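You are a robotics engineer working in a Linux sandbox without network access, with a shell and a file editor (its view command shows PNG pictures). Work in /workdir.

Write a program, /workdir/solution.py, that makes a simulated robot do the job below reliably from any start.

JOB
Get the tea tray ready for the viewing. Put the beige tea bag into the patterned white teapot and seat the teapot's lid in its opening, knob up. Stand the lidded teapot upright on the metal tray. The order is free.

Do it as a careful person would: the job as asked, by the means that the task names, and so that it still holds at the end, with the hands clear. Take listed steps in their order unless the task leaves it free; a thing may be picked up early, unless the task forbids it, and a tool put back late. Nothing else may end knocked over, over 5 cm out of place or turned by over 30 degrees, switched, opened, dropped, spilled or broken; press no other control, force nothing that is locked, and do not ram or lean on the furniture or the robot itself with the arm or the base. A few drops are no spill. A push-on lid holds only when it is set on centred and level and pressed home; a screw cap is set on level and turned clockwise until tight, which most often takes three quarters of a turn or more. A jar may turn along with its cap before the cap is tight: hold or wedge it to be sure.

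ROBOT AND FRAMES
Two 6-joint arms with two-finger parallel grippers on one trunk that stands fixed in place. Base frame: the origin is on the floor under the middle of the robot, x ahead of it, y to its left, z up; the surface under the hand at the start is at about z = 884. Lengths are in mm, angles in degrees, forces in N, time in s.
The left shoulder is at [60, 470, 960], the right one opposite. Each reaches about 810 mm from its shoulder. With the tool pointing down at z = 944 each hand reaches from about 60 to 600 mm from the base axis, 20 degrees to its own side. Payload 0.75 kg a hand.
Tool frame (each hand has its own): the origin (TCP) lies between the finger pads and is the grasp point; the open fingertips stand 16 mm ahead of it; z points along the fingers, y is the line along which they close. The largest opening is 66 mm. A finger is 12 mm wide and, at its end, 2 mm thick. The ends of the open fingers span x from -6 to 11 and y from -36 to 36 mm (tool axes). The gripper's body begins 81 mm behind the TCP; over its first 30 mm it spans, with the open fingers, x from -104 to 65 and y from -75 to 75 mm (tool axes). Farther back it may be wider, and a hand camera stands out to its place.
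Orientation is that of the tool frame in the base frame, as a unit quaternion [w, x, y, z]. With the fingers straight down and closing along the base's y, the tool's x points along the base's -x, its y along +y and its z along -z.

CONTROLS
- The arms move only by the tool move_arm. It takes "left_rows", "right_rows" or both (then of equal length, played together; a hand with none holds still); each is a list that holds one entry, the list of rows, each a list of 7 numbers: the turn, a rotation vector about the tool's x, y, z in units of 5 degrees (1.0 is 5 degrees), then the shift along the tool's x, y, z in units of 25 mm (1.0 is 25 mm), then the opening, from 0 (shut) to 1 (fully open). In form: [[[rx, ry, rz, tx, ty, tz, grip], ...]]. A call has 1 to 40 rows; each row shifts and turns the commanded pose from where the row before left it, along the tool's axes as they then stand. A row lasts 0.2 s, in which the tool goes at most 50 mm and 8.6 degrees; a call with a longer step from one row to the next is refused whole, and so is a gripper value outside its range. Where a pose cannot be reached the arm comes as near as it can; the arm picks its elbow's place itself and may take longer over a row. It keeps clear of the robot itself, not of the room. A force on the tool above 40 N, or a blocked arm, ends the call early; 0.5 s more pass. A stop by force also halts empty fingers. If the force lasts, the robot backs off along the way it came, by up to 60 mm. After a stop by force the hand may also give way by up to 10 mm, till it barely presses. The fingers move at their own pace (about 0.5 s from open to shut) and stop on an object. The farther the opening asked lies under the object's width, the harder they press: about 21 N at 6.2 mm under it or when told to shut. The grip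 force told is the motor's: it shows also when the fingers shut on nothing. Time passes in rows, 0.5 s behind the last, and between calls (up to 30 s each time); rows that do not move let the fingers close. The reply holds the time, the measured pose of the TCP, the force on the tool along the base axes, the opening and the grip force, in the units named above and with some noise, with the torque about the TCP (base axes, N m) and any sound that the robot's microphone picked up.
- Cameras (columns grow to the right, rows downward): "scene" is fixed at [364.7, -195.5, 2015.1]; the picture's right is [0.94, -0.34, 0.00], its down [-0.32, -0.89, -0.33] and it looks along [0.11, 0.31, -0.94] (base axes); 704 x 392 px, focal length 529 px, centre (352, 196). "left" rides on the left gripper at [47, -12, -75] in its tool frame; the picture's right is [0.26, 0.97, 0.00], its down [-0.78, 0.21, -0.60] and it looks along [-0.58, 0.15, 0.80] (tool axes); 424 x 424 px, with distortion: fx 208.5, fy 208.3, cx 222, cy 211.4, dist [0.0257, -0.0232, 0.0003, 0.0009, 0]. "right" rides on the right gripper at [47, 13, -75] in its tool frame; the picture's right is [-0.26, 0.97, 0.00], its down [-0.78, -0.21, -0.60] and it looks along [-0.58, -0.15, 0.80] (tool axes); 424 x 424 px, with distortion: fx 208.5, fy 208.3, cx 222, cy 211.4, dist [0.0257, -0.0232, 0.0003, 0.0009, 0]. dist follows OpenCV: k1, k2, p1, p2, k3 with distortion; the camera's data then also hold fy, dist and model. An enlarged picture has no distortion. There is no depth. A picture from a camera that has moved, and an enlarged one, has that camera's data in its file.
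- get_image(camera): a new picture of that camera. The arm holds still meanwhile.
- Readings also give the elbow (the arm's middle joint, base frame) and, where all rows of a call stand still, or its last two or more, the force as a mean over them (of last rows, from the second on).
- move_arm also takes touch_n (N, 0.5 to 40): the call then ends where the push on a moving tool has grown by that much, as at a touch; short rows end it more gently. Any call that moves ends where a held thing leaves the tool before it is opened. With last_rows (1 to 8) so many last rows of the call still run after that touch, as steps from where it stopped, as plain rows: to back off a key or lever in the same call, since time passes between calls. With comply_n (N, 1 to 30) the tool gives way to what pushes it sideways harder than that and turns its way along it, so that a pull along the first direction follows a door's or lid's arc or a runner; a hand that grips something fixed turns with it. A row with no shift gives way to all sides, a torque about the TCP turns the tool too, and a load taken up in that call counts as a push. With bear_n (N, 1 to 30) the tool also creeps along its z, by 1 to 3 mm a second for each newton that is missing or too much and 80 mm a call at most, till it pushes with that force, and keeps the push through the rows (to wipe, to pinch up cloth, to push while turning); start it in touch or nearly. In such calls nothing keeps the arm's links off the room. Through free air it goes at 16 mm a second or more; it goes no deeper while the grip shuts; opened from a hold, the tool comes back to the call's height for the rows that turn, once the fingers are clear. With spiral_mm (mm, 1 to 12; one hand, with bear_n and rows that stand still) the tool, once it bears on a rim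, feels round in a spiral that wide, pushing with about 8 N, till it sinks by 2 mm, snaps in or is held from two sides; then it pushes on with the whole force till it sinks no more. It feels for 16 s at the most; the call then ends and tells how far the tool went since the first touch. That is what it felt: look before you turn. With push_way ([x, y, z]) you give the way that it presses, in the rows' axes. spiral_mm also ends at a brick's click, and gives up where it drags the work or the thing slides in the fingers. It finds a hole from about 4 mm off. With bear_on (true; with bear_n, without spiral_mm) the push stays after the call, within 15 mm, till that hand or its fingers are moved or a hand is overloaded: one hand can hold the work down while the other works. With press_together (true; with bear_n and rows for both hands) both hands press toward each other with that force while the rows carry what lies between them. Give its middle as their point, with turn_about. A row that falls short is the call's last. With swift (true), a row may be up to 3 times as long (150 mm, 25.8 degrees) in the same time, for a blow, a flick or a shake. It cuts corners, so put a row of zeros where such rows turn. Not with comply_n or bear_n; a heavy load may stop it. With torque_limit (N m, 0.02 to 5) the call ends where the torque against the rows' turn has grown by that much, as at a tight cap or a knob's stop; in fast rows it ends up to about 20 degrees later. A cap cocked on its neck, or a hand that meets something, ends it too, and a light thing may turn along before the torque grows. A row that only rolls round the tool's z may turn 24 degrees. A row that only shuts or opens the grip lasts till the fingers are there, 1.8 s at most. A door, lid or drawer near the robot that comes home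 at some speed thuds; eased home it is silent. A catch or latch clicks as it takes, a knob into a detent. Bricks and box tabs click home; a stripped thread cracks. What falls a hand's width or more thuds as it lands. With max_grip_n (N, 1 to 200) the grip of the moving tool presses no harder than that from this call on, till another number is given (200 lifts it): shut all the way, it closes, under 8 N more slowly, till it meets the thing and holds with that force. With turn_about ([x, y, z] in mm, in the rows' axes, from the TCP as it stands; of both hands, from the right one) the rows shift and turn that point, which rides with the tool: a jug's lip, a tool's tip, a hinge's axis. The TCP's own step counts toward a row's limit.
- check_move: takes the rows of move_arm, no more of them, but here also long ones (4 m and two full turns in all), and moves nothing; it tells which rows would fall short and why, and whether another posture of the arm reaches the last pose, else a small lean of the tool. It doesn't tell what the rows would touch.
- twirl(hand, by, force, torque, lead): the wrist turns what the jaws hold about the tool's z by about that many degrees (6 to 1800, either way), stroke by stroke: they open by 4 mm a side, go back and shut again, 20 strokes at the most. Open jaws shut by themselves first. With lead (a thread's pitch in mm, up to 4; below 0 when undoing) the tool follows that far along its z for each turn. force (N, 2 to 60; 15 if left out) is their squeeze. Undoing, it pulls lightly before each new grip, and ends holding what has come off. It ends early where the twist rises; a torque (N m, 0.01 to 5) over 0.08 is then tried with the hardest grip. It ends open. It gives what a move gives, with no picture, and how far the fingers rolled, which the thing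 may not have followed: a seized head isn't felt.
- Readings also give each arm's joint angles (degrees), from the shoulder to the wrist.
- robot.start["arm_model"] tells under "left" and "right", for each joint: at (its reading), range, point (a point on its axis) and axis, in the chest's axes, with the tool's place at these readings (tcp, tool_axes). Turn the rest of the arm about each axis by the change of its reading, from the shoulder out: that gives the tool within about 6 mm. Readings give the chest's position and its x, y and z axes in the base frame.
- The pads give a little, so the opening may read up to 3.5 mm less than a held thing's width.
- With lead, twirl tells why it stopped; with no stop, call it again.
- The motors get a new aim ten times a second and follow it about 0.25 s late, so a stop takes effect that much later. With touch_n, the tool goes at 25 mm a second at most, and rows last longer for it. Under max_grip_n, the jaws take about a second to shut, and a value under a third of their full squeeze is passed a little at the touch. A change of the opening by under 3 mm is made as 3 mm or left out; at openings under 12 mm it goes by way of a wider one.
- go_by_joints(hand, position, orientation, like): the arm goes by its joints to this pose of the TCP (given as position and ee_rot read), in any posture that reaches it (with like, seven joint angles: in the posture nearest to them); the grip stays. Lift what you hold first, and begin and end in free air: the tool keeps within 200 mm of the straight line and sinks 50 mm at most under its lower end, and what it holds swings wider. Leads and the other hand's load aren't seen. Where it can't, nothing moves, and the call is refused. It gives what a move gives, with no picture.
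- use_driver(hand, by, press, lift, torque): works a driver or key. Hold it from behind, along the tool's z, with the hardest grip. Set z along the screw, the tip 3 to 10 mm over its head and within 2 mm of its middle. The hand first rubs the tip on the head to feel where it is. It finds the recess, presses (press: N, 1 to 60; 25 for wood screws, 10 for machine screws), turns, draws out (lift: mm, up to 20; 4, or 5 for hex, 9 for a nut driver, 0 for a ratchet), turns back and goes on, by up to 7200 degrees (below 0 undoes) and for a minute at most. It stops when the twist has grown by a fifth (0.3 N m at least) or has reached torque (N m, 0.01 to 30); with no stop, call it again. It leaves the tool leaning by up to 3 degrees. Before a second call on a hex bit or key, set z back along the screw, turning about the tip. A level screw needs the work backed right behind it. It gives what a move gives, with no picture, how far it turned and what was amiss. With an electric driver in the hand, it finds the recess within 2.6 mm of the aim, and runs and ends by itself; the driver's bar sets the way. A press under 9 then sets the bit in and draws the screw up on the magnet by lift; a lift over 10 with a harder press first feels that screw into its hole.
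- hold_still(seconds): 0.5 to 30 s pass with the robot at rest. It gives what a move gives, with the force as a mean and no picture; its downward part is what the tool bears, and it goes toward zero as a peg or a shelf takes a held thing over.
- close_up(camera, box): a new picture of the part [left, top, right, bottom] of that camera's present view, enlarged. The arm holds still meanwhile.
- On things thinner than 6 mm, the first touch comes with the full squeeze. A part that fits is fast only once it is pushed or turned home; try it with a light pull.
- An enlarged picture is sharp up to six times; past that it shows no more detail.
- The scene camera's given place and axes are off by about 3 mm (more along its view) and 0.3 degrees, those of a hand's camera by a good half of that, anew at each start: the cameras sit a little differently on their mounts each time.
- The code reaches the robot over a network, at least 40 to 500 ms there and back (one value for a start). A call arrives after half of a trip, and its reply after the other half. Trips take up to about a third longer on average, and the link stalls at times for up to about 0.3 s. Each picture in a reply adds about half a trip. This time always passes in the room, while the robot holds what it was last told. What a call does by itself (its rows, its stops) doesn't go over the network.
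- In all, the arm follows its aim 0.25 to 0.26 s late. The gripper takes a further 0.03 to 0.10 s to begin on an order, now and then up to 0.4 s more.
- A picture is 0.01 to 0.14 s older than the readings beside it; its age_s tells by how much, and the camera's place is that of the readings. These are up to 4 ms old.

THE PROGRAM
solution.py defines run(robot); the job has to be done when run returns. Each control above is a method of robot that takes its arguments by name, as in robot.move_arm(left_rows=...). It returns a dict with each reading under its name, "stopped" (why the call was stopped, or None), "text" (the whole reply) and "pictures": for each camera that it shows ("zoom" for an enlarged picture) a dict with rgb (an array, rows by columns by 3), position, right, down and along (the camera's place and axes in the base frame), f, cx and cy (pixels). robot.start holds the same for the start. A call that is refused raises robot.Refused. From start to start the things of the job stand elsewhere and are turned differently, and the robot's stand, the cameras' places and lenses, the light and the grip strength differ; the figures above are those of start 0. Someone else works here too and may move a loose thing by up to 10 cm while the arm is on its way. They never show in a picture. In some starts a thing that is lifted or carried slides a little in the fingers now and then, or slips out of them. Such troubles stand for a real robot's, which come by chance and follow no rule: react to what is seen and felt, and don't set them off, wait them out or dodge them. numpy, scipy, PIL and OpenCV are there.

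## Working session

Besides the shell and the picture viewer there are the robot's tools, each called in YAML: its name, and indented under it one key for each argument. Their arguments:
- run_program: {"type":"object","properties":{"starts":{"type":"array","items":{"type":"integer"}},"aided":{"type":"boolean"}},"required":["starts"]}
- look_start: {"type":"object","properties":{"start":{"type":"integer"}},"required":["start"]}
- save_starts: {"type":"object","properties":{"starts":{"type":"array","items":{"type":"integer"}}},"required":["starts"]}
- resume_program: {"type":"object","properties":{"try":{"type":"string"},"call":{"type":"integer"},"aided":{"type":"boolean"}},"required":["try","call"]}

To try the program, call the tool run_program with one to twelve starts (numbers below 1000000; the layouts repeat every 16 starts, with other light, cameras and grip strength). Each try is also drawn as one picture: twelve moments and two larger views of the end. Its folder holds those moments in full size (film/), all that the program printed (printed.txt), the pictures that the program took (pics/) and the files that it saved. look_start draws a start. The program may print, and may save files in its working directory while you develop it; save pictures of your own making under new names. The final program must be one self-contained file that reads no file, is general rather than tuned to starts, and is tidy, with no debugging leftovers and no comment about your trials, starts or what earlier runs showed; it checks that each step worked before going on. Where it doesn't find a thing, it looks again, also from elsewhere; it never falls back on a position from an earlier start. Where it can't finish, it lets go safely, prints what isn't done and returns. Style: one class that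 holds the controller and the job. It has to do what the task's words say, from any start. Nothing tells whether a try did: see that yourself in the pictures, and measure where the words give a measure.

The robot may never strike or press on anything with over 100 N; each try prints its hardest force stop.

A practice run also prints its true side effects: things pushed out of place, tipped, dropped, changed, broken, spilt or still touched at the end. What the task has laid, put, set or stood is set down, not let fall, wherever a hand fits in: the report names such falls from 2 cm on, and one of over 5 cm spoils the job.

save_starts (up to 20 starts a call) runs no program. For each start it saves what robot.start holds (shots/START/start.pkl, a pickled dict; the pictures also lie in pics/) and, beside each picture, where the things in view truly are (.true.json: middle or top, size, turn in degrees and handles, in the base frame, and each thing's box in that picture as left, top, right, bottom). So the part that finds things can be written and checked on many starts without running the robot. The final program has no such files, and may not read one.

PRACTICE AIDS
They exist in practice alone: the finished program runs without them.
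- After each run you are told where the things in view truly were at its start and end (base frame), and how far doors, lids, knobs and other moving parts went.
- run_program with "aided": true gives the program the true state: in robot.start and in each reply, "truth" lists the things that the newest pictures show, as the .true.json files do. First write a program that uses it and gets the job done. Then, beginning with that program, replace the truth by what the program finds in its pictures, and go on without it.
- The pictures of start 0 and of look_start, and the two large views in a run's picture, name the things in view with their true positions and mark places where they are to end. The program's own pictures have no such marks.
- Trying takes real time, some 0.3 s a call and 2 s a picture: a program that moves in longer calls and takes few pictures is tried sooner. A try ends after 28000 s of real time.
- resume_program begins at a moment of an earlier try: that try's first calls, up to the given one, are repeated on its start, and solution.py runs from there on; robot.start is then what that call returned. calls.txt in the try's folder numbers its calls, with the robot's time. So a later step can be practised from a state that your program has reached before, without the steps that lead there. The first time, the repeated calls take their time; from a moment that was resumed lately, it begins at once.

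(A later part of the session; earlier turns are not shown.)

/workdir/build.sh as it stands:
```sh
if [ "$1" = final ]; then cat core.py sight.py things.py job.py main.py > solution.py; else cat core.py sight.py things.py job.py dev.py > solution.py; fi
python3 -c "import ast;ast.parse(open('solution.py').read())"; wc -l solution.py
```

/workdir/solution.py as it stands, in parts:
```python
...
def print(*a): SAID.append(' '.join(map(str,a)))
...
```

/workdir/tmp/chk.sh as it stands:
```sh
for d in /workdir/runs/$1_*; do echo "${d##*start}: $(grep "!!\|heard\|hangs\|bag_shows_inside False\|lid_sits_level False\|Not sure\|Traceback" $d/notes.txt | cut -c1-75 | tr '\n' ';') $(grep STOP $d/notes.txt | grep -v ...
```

run_program:
  starts: [221,223,224,225,226,227,228,229,230,231,232,233]
  aided: true

```text
start 221: the program ran to its end; ended at 315 s after 223 calls; force stops 0; side effects: none; picture: runs/044_start221/film.png
truly, at the start (base frame, mm): tea bag middle [400.0, -20.0, 890.0]; teapot middle [430.0, 121.0, 932.0], turned 6.0 degrees; teapot lid middle [421.0, 416.0, 901.0], turned -78.0 degrees; tea tray top [713.0, 108.0, 889.0], turned 97.0 degrees
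truly, at the end (base frame, mm): tea bag middle [647.0, 187.0, 900.0]; teapot middle [659.0, 191.0, 936.0], turned 115.0 degrees; teapot lid middle [659.0, 195.0, 992.0], turned -4.0 degrees; tea tray top [713.0, 108.0, 889.0], turned 97.0 degrees
truly, parts that move: top island drawer slides from 0 (shut) to 424 (open) mm: 0 at the start, 0 to 0 on the way, 0 at the end; dishwasher door turns from 0 (shut) to 88 (open) degrees: -0 at the start, -0 to -0 on the way, -0 at the end; middle island drawer slides from 0 (shut) to 424 (open) mm: 0 at the start, 0 to 0 on the way, 0 at the end
Done: th 1 troubles

start 223: the program ran to its end; ended at 318 s after 200 calls; force stops 0; side effects: none; picture: runs/044_start223/film.png
truly, at the start (base frame, mm): tea bag middle [350.0, -20.0, 890.0]; teapot middle [284.0, 145.0, 932.0], turned 127.0 degrees; teapot lid middle [328.0, 357.0, 901.0], turned -105.0 degrees; tea tray top [567.0, 111.0, 889.0], turned -87.0 degrees; teacup middle [481.0, 240.0, 920.0], turned -87.0 degrees; teacup middle [484.0, 66.0, 920.0], turned -88.0 degrees; tea tray middle [567.0, 111.0, 893.0], turned -87.0 degrees
truly, at the end (base frame, mm): tea bag middle [606.0, 201.0, 901.0]; teapot middle [600.0, 193.0, 936.0], turned 96.0 degrees; teapot lid middle [599.0, 197.0, 992.0], turned -154.0 degrees; tea tray top [567.0, 111.0, 889.0], turned -87.0 degrees
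truly, parts that move: top island drawer slides from 0 (shut) to 424 (open) mm: 0 at the start, 0 to 0 on the way, 0 at the end; dishwasher program dial turns from 0 (shut) to 240 (open) degrees: 0 at the start, 0 to 0 on the way, 0 at the end
Done: th 1 troubles

start 224: the program ran to its end; ended at 328 s after 238 calls; force stops 0; side effects: none; picture: runs/044_start224/film.png
truly, at the start (base frame, mm): tea bag middle [450.0, -20.0, 890.0]; teapot middle [440.0, 143.0, 932.0], turned 51.0 degrees; teapot lid middle [464.0, 381.0, 901.0], turned -86.0 degrees; tea tray top [707.0, 120.0, 889.0], turned 90.0 degrees
truly, at the end (base frame, mm): tea bag middle [660.0, 176.0, 902.0]; teapot middle [670.0, 185.0, 936.0], turned 121.0 degrees; teapot lid middle [669.0, 189.0, 992.0], turned -42.0 degrees; tea tray top [707.0, 120.0, 889.0], turned 90.0 degrees
truly, parts that move: dishwasher program dial turns from 0 (shut) to 240 (open) degrees: 0 at the start, 0 to 0 on the way, 0 at the end; top island drawer slides from 0 (shut) to 424 (open) mm: 0 at the start, 0 to 0 on the way, 0 at the end; dishwasher door turns from 0 (shut) to 88 (open) degrees: -0 at the start, -0 to -0 on the way, -0 at the end; middle island drawer slides from 0 (shut) to 424 (open) mm: 0 at the start, 0 to 0 on the way, 0 at the end
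Done: th 1 troubles

start 225: the program ran to its end; ended at 250 s after 182 calls; force stops 1, the hardest at 40 N; side effects: none; picture: runs/044_start225/film.png
truly, at the start (base frame, mm): tea bag middle [400.0, -220.0, 890.0]; teapot middle [381.0, 41.0, 932.0], turned -79.0 degrees; teapot lid middle [439.0, 389.0, 901.0], turned 100.0 degrees; tea tray top [652.0, 83.0, 889.0], turned 79.0 degrees
truly, at the end (base frame, mm): teapot middle [608.0, 7.0, 936.0], turned -130.0 degrees; teapot lid middle [607.0, 4.0, 992.0], turned 5.0 degrees; tea tray top [652.0, 83.0, 889.0], turned 79.0 degrees
truly, parts that move: top island drawer slides from 0 (shut) to 424 (open) mm: 0 at the start, 0 to 0 on the way, 0 at the end; dishwasher door turns from 0 (shut) to 88 (open) degrees: -0 at the start, -0 to -0 on the way, -0 at the end
Done: th 0 troubles

start 226: the program ran to its end; ended at 384 s after 285 calls; force stops 0; side effects: none; picture: runs/044_start226/film.png
truly, at the start (base frame, mm): tea bag middle [450.0, -170.0, 890.0]; teapot middle [434.0, 64.0, 932.0], turned 72.0 degrees; teapot lid middle [419.0, 431.0, 901.0], turned -39.0 degrees; tea tray top [689.0, 216.0, 889.0], turned -92.0 degrees; teacup middle [603.0, 177.0, 920.0], turned -92.0 degrees; teacup middle [613.0, 352.0, 920.0], turned -92.0 degrees
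truly, at the end (base frame, mm): tea bag middle [716.0, 328.0, 900.0]; teapot middle [732.0, 325.0, 936.0], turned 117.0 degrees; teapot lid middle [730.0, 326.0, 992.0], turned -27.0 degrees; tea tray top [689.0, 216.0, 889.0], turned -92.0 degrees
truly, parts that move: top island drawer slides from 0 (shut) to 424 (open) mm: 0 at the start, 0 to 0 on the way, 0 at the end; dishwasher door turns from 0 (shut) to 88 (open) degrees: -0 at the start, -0 to -0 on the way, -0 at the end
Done: th 3 troubles

start 227: the program ran to its end; ended at 218 s after 180 calls; force stops 0; side effects: none; picture: runs/044_start227/film.png
truly, at the start (base frame, mm): tea bag middle [400.0, -120.0, 890.0]; teapot middle [397.0, 12.0, 932.0], turned -175.0 degrees; teapot lid middle [311.0, 235.0, 901.0], turned 136.0 degrees; tea tray top [666.0, 75.0, 889.0], turned -94.0 degrees; teacup middle [596.0, 213.0, 920.0], turned -94.0 degrees; teacup middle [578.0, 40.0, 920.0], turned -95.0 degrees
truly, at the end (base frame, mm): tea bag middle [665.0, -25.0, 901.0]; teapot middle [667.0, -32.0, 936.0], turned -145.0 degrees; teapot lid middle [664.0, -34.0, 992.0], turned 155.0 degrees; tea tray top [666.0, 75.0, 889.0], turned -94.0 degrees
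truly, parts that move: dishwasher door turns from 0 (shut) to 88 (open) degrees: -0 at the start, -0 to -0 on the way, -0 at the end; top island drawer slides from 0 (shut) to 424 (open) mm: 0 at the start, 0 to 0 on the way, 0 at the end; tap lever turns from 0 (shut) to 50 (open) degrees: 0 at the start, 0 to 0 on the way, 0 at the end
Done: th 0 troubles

start 228: the program ran to its end; ended at 249 s after 200 calls; force stops 0; side effects: none; picture: runs/044_start228/film.png
truly, at the start (base frame, mm): tea bag middle [400.0, 30.0, 890.0]; teapot middle [385.0, 194.0, 932.0], turned -169.0 degrees; teapot lid middle [364.0, 352.0, 901.0], turned 140.0 degrees; tea tray top [652.0, 216.0, 889.0], turned -90.0 degrees; teacup middle [572.0, 349.0, 920.0], turned -90.0 degrees; teacup middle [567.0, 174.0, 920.0], turned -90.0 degrees
truly, at the end (base frame, mm): tea bag middle [707.0, 332.0, 901.0]; teapot middle [710.0, 329.0, 936.0], turned 121.0 degrees; teapot lid middle [709.0, 332.0, 992.0], turned 113.0 degrees; tea tray top [652.0, 216.0, 889.0], turned -90.0 degrees
truly, parts that move: top island drawer slides from 0 (shut) to 424 (open) mm: 0 at the start, 0 to 0 on the way, 0 at the end; dishwasher door turns from 0 (shut) to 88 (open) degrees: -0 at the start, -0 to -0 on the way, -0 at the end
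Done: th 1 troubles

start 229: the program ran to its end; ended at 265 s after 186 calls; force stops 0; side effects: none; picture: runs/044_start229/film.png
truly, at the start (base frame, mm): tea bag middle [400.0, -120.0, 890.0]; teapot middle [368.0, 64.0, 932.0], turned 50.0 degrees; teapot lid middle [453.0, 276.0, 901.0], turned 111.0 degrees; tea tray top [659.0, 178.0, 889.0], turned 98.0 degrees
truly, at the end (base frame, mm): tea bag middle [618.0, 122.0, 900.0]; teapot middle [626.0, 110.0, 936.0], turned 110.0 degrees; teapot lid middle [624.0, 112.0, 992.0], turned 145.0 degrees; tea tray top [659.0, 178.0, 889.0], turned 98.0 degrees
truly, parts that move: top island drawer slides from 0 (shut) to 424 (open) mm: 0 at the start, 0 to 0 on the way, 0 at the end; dishwasher door turns from 0 (shut) to 88 (open) degrees: -0 at the start, -0 to -0 on the way, -0 at the end; middle island drawer slides from 0 (shut) to 424 (open) mm: 0 at the start, 0 to 0 on the way, 0 at the end
Done: th 0 troubles

start 230: the program ran to its end; ended at 331 s after 261 calls; force stops 0; side effects: none; picture: runs/044_start230/film.png
truly, at the start (base frame, mm): tea bag middle [400.0, -120.0, 890.0]; teapot middle [334.0, 170.0, 932.0], turned -106.0 degrees; teapot lid middle [383.0, 465.0, 901.0], turned 120.0 degrees; tea tray top [673.0, 122.0, 889.0], turned 98.0 degrees
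truly, at the end (base frame, mm): teapot middle [634.0, 5.0, 936.0], turned -136.0 degrees; teapot lid middle [632.0, 3.0, 992.0], turned 44.0 degrees; tea tray top [673.0, 122.0, 889.0], turned 98.0 degrees
truly, parts that move: top island drawer slides from 0 (shut) to 424 (open) mm: 0 at the start, 0 to 0 on the way, 0 at the end; dishwasher door turns from 0 (shut) to 88 (open) degrees: -0 at the start, -0 to -0 on the way, -0 at the end; tap lever turns from 0 (shut) to 50 (open) degrees: 0 at the start, 0 to 0 on the way, 0 at the end
Done: th 2 troubles

start 231: the program ran to its end; ended at 268 s after 206 calls; force stops 0; side effects: none; picture: runs/044_start231/film.png
truly, at the start (base frame, mm): tea bag middle [400.0, -220.0, 890.0]; teapot middle [318.0, -43.0, 932.0], turned 77.0 degrees; teapot lid middle [356.0, 352.0, 901.0], turned -24.0 degrees; tea tray top [664.0, -76.0, 889.0], turned -71.0 degrees; teacup middle [544.0, 23.0, 920.0], turned -71.0 degrees; teacup middle [598.0, -144.0, 920.0], turned -71.0 degrees
truly, at the end (base frame, mm): tea bag middle [657.0, 35.0, 900.0]; teapot middle [663.0, 31.0, 936.0], turned 127.0 degrees; teapot lid middle [663.0, 33.0, 992.0], turned -21.0 degrees; tea tray top [664.0, -76.0, 889.0], turned -71.0 degrees
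truly, parts that move: top island drawer slides from 0 (shut) to 424 (open) mm: 0 at the start, 0 to 0 on the way, 0 at the end; dishwasher door turns from 0 (shut) to 88 (open) degrees: -0 at the start, -0 to -0 on the way, -0 at the end
Done: th 0 troubles

start 232: the program ran to its end; ended at 300 s after 206 calls; force stops 0; side effects: none; picture: runs/044_start232/film.png
truly, at the start (base frame, mm): tea bag middle [350.0, -20.0, 890.0]; teapot middle [328.0, 147.0, 932.0], turned 90.0 degrees; teapot lid middle [309.0, 354.0, 901.0], turned -166.0 degrees; tea tray top [562.0, 139.0, 889.0], turned -74.0 degrees; teacup middle [449.0, 246.0, 920.0], turned -74.0 degrees; teacup middle [492.0, 76.0, 920.0], turned -74.0 degrees; tea tray middle [562.0, 139.0, 893.0], turned -74.0 degrees
truly, at the end (base frame, mm): tea bag middle [567.0, 235.0, 901.0]; teapot middle [577.0, 226.0, 936.0], turned 98.0 degrees; teapot lid middle [577.0, 226.0, 992.0], turned -125.0 degrees; tea tray top [562.0, 139.0, 889.0], turned -74.0 degrees
truly, parts that move: top island drawer slides from 0 (shut) to 424 (open) mm: 0 at the start, 0 to 0 on the way, 0 at the end
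Done: th 1 troubles

start 233: the program ran to its end; ended at 302 s after 189 calls; force stops 0; side effects: none; picture: runs/044_start233/film.png
truly, at the start (base frame, mm): tea bag middle [400.0, -70.0, 890.0]; teapot middle [328.0, 227.0, 932.0], turned -178.0 degrees; teapot lid middle [311.0, 465.0, 901.0], turned -163.0 degrees; tea tray top [626.0, 199.0, 889.0], turned -96.0 degrees; teacup middle [561.0, 340.0, 920.0], turned -96.0 degrees; teacup middle [537.0, 167.0, 920.0], turned -97.0 degrees
truly, at the end (base frame, mm): teapot middle [658.0, 98.0, 936.0], turned -169.0 degrees; teapot lid middle [652.0, 98.0, 992.0], turned 165.0 degrees; tea tray top [626.0, 199.0, 889.0], turned -96.0 degrees
truly, parts that move: top island drawer slides from 0 (shut) to 424 (open) mm: 0 at the start, 0 to 0 on the way, 0 at the end; dishwasher program dial turns from 0 (shut) to 240 (open) degrees: 0 at the start, 0 to 0 on the way, 0 at the end
Done: th 0 troubles
```

```bash
cd /workdir && sed -i 's/\\|hangs\\|/\\|hangs_level False\\|/' tmp/chk.sh && sh tmp/chk.sh 044; for d in runs/044_*; do grep -h "hangs_level True" $d/notes.txt | sed 's/.* t\([0-9]*\) w\([0-9.]*\).*/\1 \2/' | sort -n | tail -1 | sed "s|^|$d |"; done; grep -h "said" runs/044_start226/notes.txt | cut -c1-120
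```

```text
221: #92 !! the lid is not where it was seen;   [429 134 897] pot [430 121 932] 6.0
223: #88 !! the lid is not where it was seen;   [286 157 897] pot [284 145 932] 126.0
224: #61 !! the teapot is out of reach;   [428 149 898] pot [440 143 932] 51.0
225:  #55    STOP row 1 (right hand): the force on the tool passed its limit;  [389  54 898] pot [381  41 932] -79.0
226: #40 !! the teapot was moved;#78 !! the teapot is out of reach;#252 pot_hangs_level False node 90/91 t8 w7.0 f33 q2 47 lean 56;#252 !! the teapot slides in the fingers;   [409 166 896] pot [418 152 932] 70.0
227:    [399  19 897] pot [397  12 932] -175.0
228: #24 !! the teapot was moved;   [388 267 897] pot [392 269 932] -169.0
229:    [374  76 896] pot [368  64 932] 50.0
230: #60 !! the teapot is out of reach;#153 !! the lid is not where it was seen;   [336 164 897] pot [334 170 932] -106.0
231:    [318 -38 896] pot [318 -43 932] 77.0
232: #24 !! the teapot was moved;   [297 229 897] pot [305 218 932] 89.0
233:    [316 241 897] pot [328 227 932] -178.0
runs/044_start226 8 7.0
#0 said Trouble: the teapot was moved
#0 said Trouble: the teapot is out of reach
#0 said Trouble: the teapot slides in the fingers
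```

```bash
cd /workdir && grep -B2 -A3 "#55 " runs/044_start225/notes.txt | cut -c1-160; cd tmp; cat w1.py | head -20; python3 w1.py 044_start225 46 58 right | cut -c1-170
```

```text
#34 find seek_bag [ 398.5 -215.5  885 ] False
#54 touch True sunk 10.8 n 11 over 3.4 fz 18 q2 98
#55    STOP row 1 (right hand): the force on the tool passed its limit at 40 q2 [89, 98]
#57 pick_up_bag right w29.0 f0 q2 93 lean 1
#61 see_pot r True 0.97/0.93 t0 d[-0.4 -0.5 -0.4]
#63 see_pot r True 0.82/0.77 t3 d[0.4 0.5 0.2]
from off import *
r,a,b=sys.argv[1],int(sys.argv[2]),int(sys.argv[3]); h=sys.argv[4] if len(sys.argv)>4 else 'left'
L=pickle.load(open(f'/workdir/runs/{r}/log.pkl','rb'))
for i in range(a,b):
    k,o=L[i]
    if k!='move': continue
    print(i,o['tag'][-14:],'t',o['t'],'w',o[h+'_grip_width'],'f',o[h+'_grip_force'],len(o['args'].get(h+'_rows',[[]])[0]),o['stopped'] or '',[l for l in o['text'].split('\n') if 'sound' in l or 'hear' in l], o['T'].get('teapot lid',{}).get('centre'))
46 pick_up_bag t 76.3 w 55.9 f 0.1 1  [] [439.0, 389.0, 901.0]
47 pick_up_bag t 77.2 w 55.9 f 0.0 1  [] [439.0, 389.0, 901.0]
48 pick_up_bag t 78.2 w 55.9 f 0.0 1  [] [439.0, 389.0, 901.0]
49 pick_up_bag t 79.1 w 56.2 f 0.4 1  [] [439.0, 389.0, 901.0]
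50 pick_up_bag t 80.0 w 56.4 f 0.4 1  [] [439.0, 389.0, 901.0]
51 pick_up_bag t 80.9 w 56.4 f 1.1 1  [] [439.0, 389.0, 901.0]
52 pick_up_bag t 81.8 w 56.4 f 0.7 1  [] [439.0, 389.0, 901.0]
53 pick_up_bag t 82.7 w 56.6 f 1.3 1  [] [439.0, 389.0, 901.0]
54 pick_up_bag t 83.6 w 56.6 f 1.7 1  [] [439.0, 389.0, 901.0]
55 pick_up_bag t 84.5 w 33.6 f 0.1 3 stopped in row 1 (right hand): the force on the tool passed its limit at 40 N (the readings are from after the stop); the commanded p
56 pick_up_bag t 86.1 w 29.0 f 0.1 4  [] [439.0, 389.0, 901.0]
```

```bash
cd /workdir && sh build.sh final && wc solution.py && grep -n -i -E "truth|open\(|pickle|imwrite|\.save|start [0-9]|trial|debug" solution.py; python3 -c "import ast,sys; t=ast.parse(open('solution.py').read()); print([ (type(n).__name__, getattr(n,'name',None)) for n in t.body if isinstance(n,(ast.ClassDef,ast.FunctionDef))])"; cp solution.py old/final_b.py
```

```text
1509 solution.py
 1509  9689 81044 solution.py
[('ClassDef', 'TeaTray'), ('FunctionDef', 'run')]
```

run_program:
  starts: [1012,1013,1014,1015,1016,1017,1018,1019,1020,1021,1022,1023]

```text
start 1012: the program ran to its end; ended at 230 s after 182 calls; force stops 0; side effects: none; picture: runs/045_start1012/film.png
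truly, at the start (base frame, mm): tea bag middle [400.0, 30.0, 890.0]; teapot middle [385.0, 194.0, 932.0], turned -169.0 degrees; teapot lid middle [364.0, 352.0, 901.0], turned 140.0 degrees; tea tray top [652.0, 216.0, 889.0], turned -90.0 degrees; teacup middle [572.0, 349.0, 920.0], turned -90.0 degrees; teacup middle [567.0, 174.0, 920.0], turned -90.0 degrees
truly, at the end (base frame, mm): tea bag middle [698.0, 126.0, 901.0]; teapot middle [699.0, 121.0, 936.0], turned 110.0 degrees; teapot lid middle [699.0, 125.0, 992.0], turned 43.0 degrees; tea tray top [652.0, 216.0, 889.0], turned -90.0 degrees
truly, parts that move: top island drawer slides from 0 (shut) to 424 (open) mm: 0 at the start, 0 to 0 on the way, 0 at the end; dishwasher door turns from 0 (shut) to 88 (open) degrees: -0 at the start, -0 to -0 on the way, -0 at the end; tap lever turns from 0 (shut) to 50 (open) degrees: 0 at the start, 0 to 0 on the way, 0 at the end
Next: put the tea bag into the teapot
Next: seat the lid on the teapot
Next: stand the teapot on the tray
Done: the lidded teapot stands on the tray.

start 1013: the program ran to its end; ended at 259 s after 193 calls; force stops 0; side effects: none; picture: runs/045_start1013/film.png
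truly, at the start (base frame, mm): tea bag middle [400.0, -120.0, 890.0]; teapot middle [368.0, 64.0, 932.0], turned 50.0 degrees; teapot lid middle [453.0, 276.0, 901.0], turned 111.0 degrees; tea tray top [659.0, 178.0, 889.0], turned 98.0 degrees
truly, at the end (base frame, mm): tea bag middle [614.0, 167.0, 901.0]; teapot middle [622.0, 150.0, 936.0], turned 111.0 degrees; teapot lid middle [622.0, 153.0, 992.0], turned 147.0 degrees; tea tray top [659.0, 178.0, 889.0], turned 98.0 degrees
truly, parts that move: top island drawer slides from 0 (shut) to 424 (open) mm: 0 at the start, 0 to 0 on the way, 0 at the end; dishwasher door turns from 0 (shut) to 88 (open) degrees: -0 at the start, -0 to -0 on the way, -0 at the end; middle island drawer slides from 0 (shut) to 424 (open) mm: 0 at the start, 0 to 0 on the way, 0 at the end
Next: put the tea bag into the teapot
Next: seat the lid on the teapot
Next: stand the teapot on the tray
Done: the lidded teapot stands on the tray.

start 1014: the program ran to its end; ended at 353 s after 219 calls; force stops 0; side effects: none; picture: runs/045_start1014/film.png
truly, at the start (base frame, mm): tea bag middle [400.0, -120.0, 890.0]; teapot middle [334.0, 170.0, 932.0], turned -106.0 degrees; teapot lid middle [383.0, 465.0, 901.0], turned 120.0 degrees; tea tray top [673.0, 122.0, 889.0], turned 98.0 degrees
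truly, at the end (base frame, mm): tea bag middle [630.0, -3.0, 901.0]; teapot middle [630.0, 6.0, 936.0], turned -135.0 degrees; teapot lid middle [626.0, 4.0, 992.0], turned 45.0 degrees; tea tray top [673.0, 122.0, 889.0], turned 98.0 degrees
truly, parts that move: top island drawer slides from 0 (shut) to 424 (open) mm: 0 at the start, 0 to 0 on the way, 0 at the end; dishwasher door turns from 0 (shut) to 88 (open) degrees: -0 at the start, -0 to -0 on the way, -0 at the end; tap lever turns from 0 (shut) to 50 (open) degrees: 0 at the start, 0 to 0 on the way, 0 at the end
Next: put the tea bag into the teapot
Trouble: the teapot is out of reach
Next: put the tea bag into the teapot
Next: seat the lid on the teapot
Next: stand the teapot on the tray
Done: the lidded teapot stands on the tray.

start 1015: the program ran to its end; ended at 262 s after 181 calls; force stops 0; side effects: none; picture: runs/045_start1015/film.png
truly, at the start (base frame, mm): tea bag middle [400.0, -220.0, 890.0]; teapot middle [318.0, -43.0, 932.0], turned 77.0 degrees; teapot lid middle [356.0, 352.0, 901.0], turned -24.0 degrees; tea tray top [664.0, -76.0, 889.0], turned -71.0 degrees; teacup middle [544.0, 23.0, 920.0], turned -71.0 degrees; teacup middle [598.0, -144.0, 920.0], turned -72.0 degrees
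truly, at the end (base frame, mm): tea bag middle [663.0, 30.0, 900.0]; teapot middle [665.0, 29.0, 936.0], turned 127.0 degrees; teapot lid middle [662.0, 33.0, 992.0], turned -16.0 degrees; tea tray top [664.0, -76.0, 889.0], turned -71.0 degrees
truly, parts that move: top island drawer slides from 0 (shut) to 424 (open) mm: 0 at the start, 0 to 0 on the way, 0 at the end; dishwasher door turns from 0 (shut) to 88 (open) degrees: -0 at the start, -0 to -0 on the way, -0 at the end
Next: put the tea bag into the teapot
Next: seat the lid on the teapot
Next: stand the teapot on the tray
Done: the lidded teapot stands on the tray.

start 1016: the program ran to its end; ended at 305 s after 197 calls; force stops 0; side effects: none; picture: runs/045_start1016/film.png
truly, at the start (base frame, mm): tea bag middle [350.0, -20.0, 890.0]; teapot middle [328.0, 147.0, 932.0], turned 90.0 degrees; teapot lid middle [309.0, 354.0, 901.0], turned -166.0 degrees; tea tray top [562.0, 139.0, 889.0], turned -74.0 degrees; teacup middle [449.0, 246.0, 920.0], turned -74.0 degrees; teacup middle [492.0, 76.0, 920.0], turned -74.0 degrees; tea tray middle [562.0, 139.0, 893.0], turned -74.0 degrees; top island drawer middle [436.0, 450.0, 743.0], slid to 0.0 (shut 0.0, open 424.0)
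truly, at the end (base frame, mm): tea bag middle [587.0, 216.0, 901.0]; teapot middle [584.0, 203.0, 936.0], turned 100.0 degrees; teapot lid middle [584.0, 208.0, 992.0], turned -172.0 degrees; tea tray top [562.0, 139.0, 889.0], turned -74.0 degrees
truly, parts that move: top island drawer slides from 0 (shut) to 424 (open) mm: 0 at the start, 0 to 0 on the way, 0 at the end; dishwasher door turns from 0 (shut) to 88 (open) degrees: -0 at the start, -0 to -0 on the way, -0 at the end
Next: put the tea bag into the teapot
Next: seat the lid on the teapot
Next: stand the teapot on the tray
Done: the lidded teapot stands on the tray.

start 1017: the program ran to its end; ended at 279 s after 201 calls; force stops 0; side effects: none; picture: runs/045_start1017/film.png
truly, at the start (base frame, mm): tea bag middle [400.0, -70.0, 890.0]; teapot middle [328.0, 227.0, 932.0], turned -178.0 degrees; teapot lid middle [311.0, 465.0, 901.0], turned -163.0 degrees; tea tray top [626.0, 199.0, 889.0], turned -96.0 degrees; teacup middle [561.0, 340.0, 920.0], turned -96.0 degrees; teacup middle [537.0, 167.0, 920.0], turned -97.0 degrees
truly, at the end (base frame, mm): teapot middle [684.0, 303.0, 936.0], turned 107.0 degrees; teapot lid middle [683.0, 305.0, 992.0], turned 84.0 degrees; tea tray top [626.0, 199.0, 889.0], turned -96.0 degrees
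truly, parts that move: top island drawer slides from 0 (shut) to 424 (open) mm: 0 at the start, 0 to 0 on the way, 0 at the end; dishwasher door turns from 0 (shut) to 88 (open) degrees: -0 at the start, -0 to -0 on the way, -0 at the end
Trouble: the teapot was moved
Next: put the tea bag into the teapot
Next: seat the lid on the teapot
Next: stand the teapot on the tray
Done: the lidded teapot stands on the tray.

start 1018: the program ran to its end; ended at 350 s after 207 calls; force stops 0; side effects: none; picture: runs/045_start1018/film.png
truly, at the start (base frame, mm): tea bag middle [350.0, -70.0, 890.0]; teapot middle [292.0, 191.0, 932.0], turned -109.0 degrees; teapot lid middle [425.0, 526.0, 901.0], turned 168.0 degrees; tea tray top [562.0, 196.0, 889.0], turned 90.0 degrees
truly, at the end (base frame, mm): tea bag middle [515.0, 105.0, 901.0]; teapot middle [522.0, 97.0, 936.0], turned -118.0 degrees; teapot lid middle [524.0, 94.0, 992.0], turned 106.0 degrees; tea tray top [562.0, 196.0, 889.0], turned 90.0 degrees
truly, parts that move: top island drawer slides from 0 (shut) to 424 (open) mm: 0 at the start, 0 to 0 on the way, 0 at the end; dishwasher door turns from 0 (shut) to 88 (open) degrees: -0 at the start, -0 to -0 on the way, -0 at the end; middle island drawer slides from 0 (shut) to 424 (open) mm: 0 at the start, 0 to 0 on the way, 0 at the end; tap lever turns from 0 (shut) to 50 (open) degrees: 0 at the start, 0 to 0 on the way, 0 at the end
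Next: put the tea bag into the teapot
Next: seat the lid on the teapot
Trouble: the left arm was stopped: stopped in row 6 (left hand): the held thing left the tool; the commanded pose is now the measured one
Next: seat the lid on the teapot
Next: stand the teapot on the tray
Done: the lidded teapot stands on the tray.

start 1019: the program ran to its end; ended at 326 s after 243 calls; force stops 0; side effects: none; picture: runs/045_start1019/film.png
truly, at the start (base frame, mm): tea bag middle [350.0, -20.0, 890.0]; teapot middle [335.0, 306.0, 932.0], turned -73.0 degrees; teapot lid middle [311.0, 542.0, 901.0], turned -29.0 degrees; tea tray top [627.0, 267.0, 889.0], turned -75.0 degrees; teacup middle [516.0, 376.0, 920.0], turned -75.0 degrees; teacup middle [556.0, 205.0, 920.0], turned -75.0 degrees; tea tray middle [627.0, 267.0, 893.0], turned -75.0 degrees
truly, at the end (base frame, mm): tea bag middle [651.0, 364.0, 901.0]; teapot middle [645.0, 367.0, 936.0], turned 112.0 degrees; teapot lid middle [644.0, 371.0, 992.0], turned 91.0 degrees; tea tray top [627.0, 267.0, 889.0], turned -75.0 degrees
truly, parts that move: dishwasher door turns from 0 (shut) to 88 (open) degrees: -0 at the start, -0 to -0 on the way, -0 at the end
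Trouble: the teapot was moved
Next: put the tea bag into the teapot
Next: seat the lid on the teapot
Next: stand the teapot on the tray
Next: stand the teapot on the tray
Done: the lidded teapot stands on the tray.

start 1020: the program ran to its end; ended at 269 s after 192 calls; force stops 0; side effects: none; picture: runs/045_start1020/film.png
truly, at the start (base frame, mm): tea bag middle [400.0, -70.0, 890.0]; teapot middle [346.0, 139.0, 932.0], turned -146.0 degrees; teapot lid middle [341.0, 441.0, 901.0], turned -13.0 degrees; tea tray top [648.0, 58.0, 889.0], turned -109.0 degrees; teacup middle [614.0, 210.0, 920.0], turned -108.0 degrees; teacup middle [555.0, 45.0, 920.0], turned -109.0 degrees
truly, at the end (base frame, mm): tea bag middle [653.0, -59.0, 901.0]; teapot middle [647.0, -42.0, 936.0], turned -146.0 degrees; teapot lid middle [643.0, -44.0, 992.0], turned -57.0 degrees; tea tray top [648.0, 58.0, 889.0], turned -109.0 degrees
truly, parts that move: top island drawer slides from 0 (shut) to 424 (open) mm: 0 at the start, 0 to 0 on the way, 0 at the end; tap lever turns from 0 (shut) to 50 (open) degrees: 0 at the start, 0 to 0 on the way, 0 at the end
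Next: put the tea bag into the teapot
Next: seat the lid on the teapot
Next: stand the teapot on the tray
Done: the lidded teapot stands on the tray.

start 1021: the program ran to its end; ended at 357 s after 208 calls; force stops 0; side effects: none; picture: runs/045_start1021/film.png
truly, at the start (base frame, mm): tea bag middle [400.0, -20.0, 890.0]; teapot middle [430.0, 121.0, 932.0], turned 6.0 degrees; teapot lid middle [421.0, 416.0, 901.0], turned -78.0 degrees; tea tray top [713.0, 108.0, 889.0], turned 97.0 degrees
truly, at the end (base frame, mm): tea bag middle [651.0, 200.0, 900.0]; teapot middle [657.0, 207.0, 936.0], turned 117.0 degrees; teapot lid middle [656.0, 210.0, 992.0], turned -1.0 degrees; tea tray top [713.0, 108.0, 889.0], turned 97.0 degrees
truly, parts that move: top island drawer slides from 0 (shut) to 424 (open) mm: 0 at the start, 0 to 0 on the way, 0 at the end; dishwasher door turns from 0 (shut) to 88 (open) degrees: -0 at the start, -0 to -0 on the way, -0 at the end
Next: put the tea bag into the teapot
Next: seat the lid on the teapot
Next: stand the teapot on the tray
Next: stand the teapot on the tray
Done: the lidded teapot stands on the tray.

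start 1022: the program ran to its end; ended at 274 s after 193 calls; force stops 0; side effects: none; picture: runs/045_start1022/film.png
truly, at the start (base frame, mm): tea bag middle [400.0, -20.0, 890.0]; teapot middle [351.0, 148.0, 932.0], turned 117.0 degrees; teapot lid middle [342.0, 452.0, 901.0], turned 125.0 degrees; tea tray top [653.0, 140.0, 889.0], turned 119.0 degrees
truly, at the end (base frame, mm): teapot middle [585.0, 197.0, 936.0], turned 118.0 degrees; teapot lid middle [585.0, 201.0, 992.0], turned 84.0 degrees; tea tray top [653.0, 140.0, 889.0], turned 119.0 degrees
truly, parts that move: top island drawer slides from 0 (shut) to 424 (open) mm: 0 at the start, 0 to 0 on the way, 0 at the end; dishwasher door turns from 0 (shut) to 88 (open) degrees: -0 at the start, -0 to -0 on the way, -0 at the end; middle island drawer slides from 0 (shut) to 424 (open) mm: 0 at the start, 0 to 0 on the way, 0 at the end
Next: put the tea bag into the teapot
Next: seat the lid on the teapot
Next: stand the teapot on the tray
Done: the lidded teapot stands on the tray.

start 1023: the program ran to its end; ended at 278 s after 202 calls; force stops 0; side effects: none; picture: runs/045_start1023/film.png
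truly, at the start (base frame, mm): tea bag middle [350.0, -20.0, 890.0]; teapot middle [284.0, 145.0, 932.0], turned 127.0 degrees; teapot lid middle [328.0, 357.0, 901.0], turned -105.0 degrees; tea tray top [567.0, 111.0, 889.0], turned -87.0 degrees; teacup middle [481.0, 240.0, 920.0], turned -87.0 degrees; teacup middle [484.0, 66.0, 920.0], turned -88.0 degrees
truly, at the end (base frame, mm): tea bag middle [598.0, 213.0, 901.0]; teapot middle [598.0, 207.0, 936.0], turned 107.0 degrees; teapot lid middle [597.0, 208.0, 992.0], turned -158.0 degrees; tea tray top [567.0, 111.0, 889.0], turned -87.0 degrees
truly, parts that move: dishwasher door turns from 0 (shut) to 88 (open) degrees: -0 at the start, -0 to -0 on the way, -0 at the end; top island drawer slides from 0 (shut) to 424 (open) mm: 0 at the start, 0 to 0 on the way, 0 at the end; dishwasher program dial turns from 0 (shut) to 240 (open) degrees: 0 at the start, 0 to 0 on the way, 0 at the end
Next: put the tea bag into the teapot
Next: seat the lid on the teapot
Next: stand the teapot on the tray
Done: the lidded teapot stands on the tray.
```

```bash
cd /workdir && cat tmp/bagpics.py; python3 tmp/bagpics.py 045_start1017 045_start1022 045_start1018 045_start1019 045_start1021; ls runs/045_start1019; cat tmp/ls.py tmp/pv.py
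```

```text
# the first scene close-up of about 100 mm reach after the bag's release, and the last picture
import json,glob,os,sys,subprocess
args=[]
for run in sys.argv[1:]:
    rows=[]
    for f in sorted(glob.glob('/workdir/runs/'+run+'/pics/*_zoom.json')):
        j=json.load(open(f)); rows.append((int(os.path.basename(f)[:3]),j['position'][2]>1600,j['f']))
    pot=[r[2] for r in rows if r[1]][3]
    c=[r[0] for k,r in enumerate(rows) if r[1] and not rows[k-1][1] and 1.65<r[2]/pot<2.05 and r[0]>60]
    args.append('%s:%d,%d'%(run,c[0] if c else rows[-1][0],rows[-1][0]))
subprocess.run(['python3','/workdir/tmp/pv.py','4','350']+args)
calls.txt
film
film.png
pics
printed.txt
solution.py
import json,glob,os,sys
for run in sys.argv[1:]:
    rows=[]
    for f in sorted(glob.glob('/workdir/runs/'+run+'/pics/*_zoom.json')):
        j=json.load(open(f))
        rows.append((int(os.path.basename(f)[:3]),'S' if j['position'][2]>1600 else 'h',round(j['f'])))
    print(run,' '.join('%d%s%d'%r if r[1]=='S' else '%dh'%r[0] for r in rows))
import sys
from PIL import Image,ImageDraw
# pv.py cols width run:idx,run:idx ...
cols,w=int(sys.argv[1]),int(sys.argv[2]); items=[]
for a in sys.argv[3:]:
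    run,idx=a.split(':')
    items+=[(run,int(i)) for i in idx.split(',')]
ims=[]
for run,i in items:
    im=Image.open('/workdir/runs/%s/pics/%03d_zoom.png'%(run,i)).convert('RGB')
    im=im.resize((w,int(w*im.height/im.width))); ImageDraw.Draw(im).text((3,3),'%s %d'%(run[-9:],i),fill=(255,0,0)); ims.append(im)
h=max(i.height for i in ims); rows=(len(ims)+cols-1)//cols
o=Image.new('RGB',(cols*w,rows*h))
for k,im in enumerate(ims): o.paste(im,(k%cols*w,k//cols*h))
o.save('/workdir/tmp/v.png')
```

View /workdir/tmp/v.png

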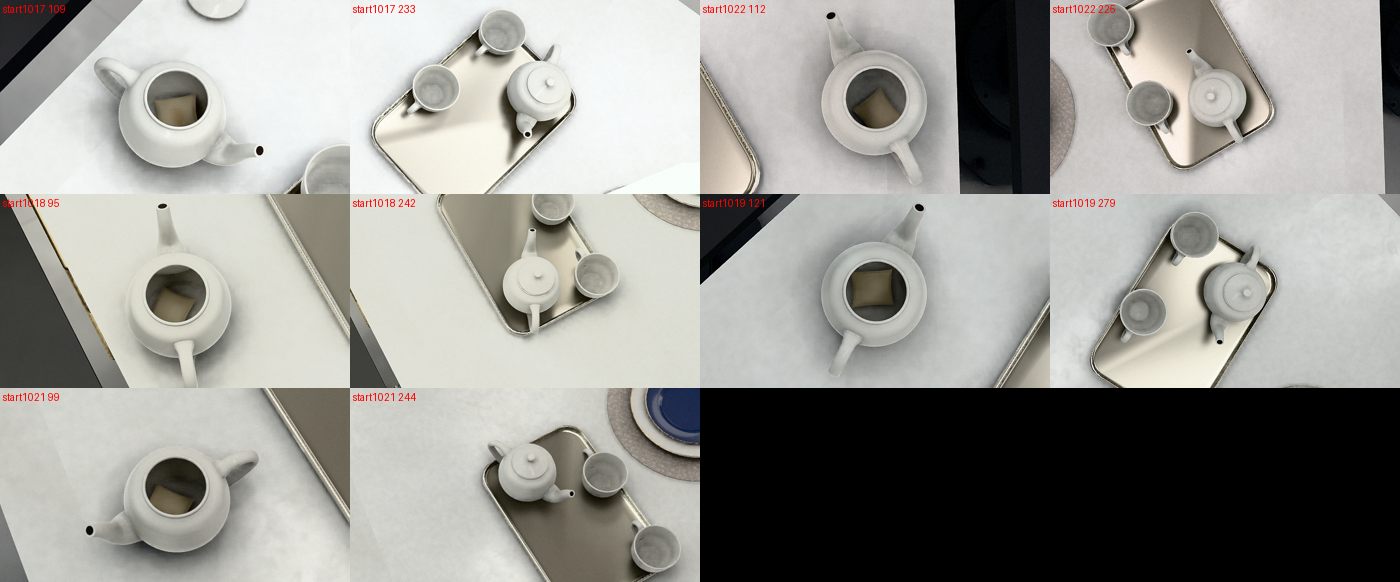

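```bash
cd /workdir && for s in 1018 1019 1021; do echo == $s; cat runs/045_start$s/printed.txt | head -20; grep -n -i -E "thud|sound|left the tool|stopped|slid|click|rip" runs/045_start$s/calls.txt | cut -c1-220 | head; done; tail -60 runs/045_start1021/calls.txt | cut -c1-160; grep -n "def stand_pot" -A75 job.py
```

```text
== 1018
Next: put the tea bag into the teapot
Next: seat the lid on the teapot
Trouble: the left arm was stopped: stopped in row 6 (left hand): the held thing left the tool; the commanded pose is now the measured one
Next: seat the lid on the teapot
Next: stand the teapot on the tray
Done: the lidded teapot stands on the tray.
== 1019
Trouble: the teapot was moved
Next: put the tea bag into the teapot
Next: seat the lid on the teapot
Next: stand the teapot on the tray
Next: stand the teapot on the tray
Done: the lidded teapot stands on the tray.
== 1021
Next: put the tea bag into the teapot
Next: seat the lid on the teapot
Next: stand the teapot on the tray
Next: stand the teapot on the tray
Done: the lidded teapot stands on the tray.
149 259.2 s move_arm
150 261.1 s move_arm
151 262.7 s move_arm
152 264.3 s move_arm
153 271.8 s move_arm
154 272.2 s close_up
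155 273.3 s close_up
156 281.6 s move_arm
157 283.3 s move_arm
158 283.8 s close_up
159 285.0 s close_up
160 287.0 s move_arm
161 288.8 s move_arm
162 289.2 s close_up
163 291.4 s move_arm
164 292.6 s move_arm
165 293.8 s move_arm
166 295.6 s move_arm
167 297.4 s move_arm
168 297.8 s close_up
169 300.5 s move_arm
170 301.9 s move_arm
171 302.3 s close_up
172 304.7 s move_arm
173 305.1 s close_up
174 307.3 s move_arm
175 307.7 s close_up
176 310.0 s move_arm
177 310.4 s close_up
178 312.8 s move_arm
179 313.3 s close_up
180 313.9 s close_up
181 316.2 s move_arm
182 316.7 s close_up
183 319.1 s move_arm
184 319.6 s close_up
185 320.1 s close_up
186 323.0 s move_arm
187 324.2 s move_arm
188 325.3 s move_arm
189 326.5 s move_arm
190 327.7 s move_arm
191 328.9 s move_arm
192 330.1 s move_arm
193 331.2 s move_arm
194 332.4 s move_arm
195 333.5 s move_arm
196 334.6 s move_arm
197 335.7 s move_arm
198 336.9 s move_arm
199 338.6 s move_arm
200 341.0 s move_arm
201 342.7 s move_arm
202 344.2 s move_arm
203 346.2 s move_arm
204 347.7 s move_arm
205 349.3 s move_arm
206 355.1 s move_arm
207 355.5 s close_up
208 356.6 s close_up
```

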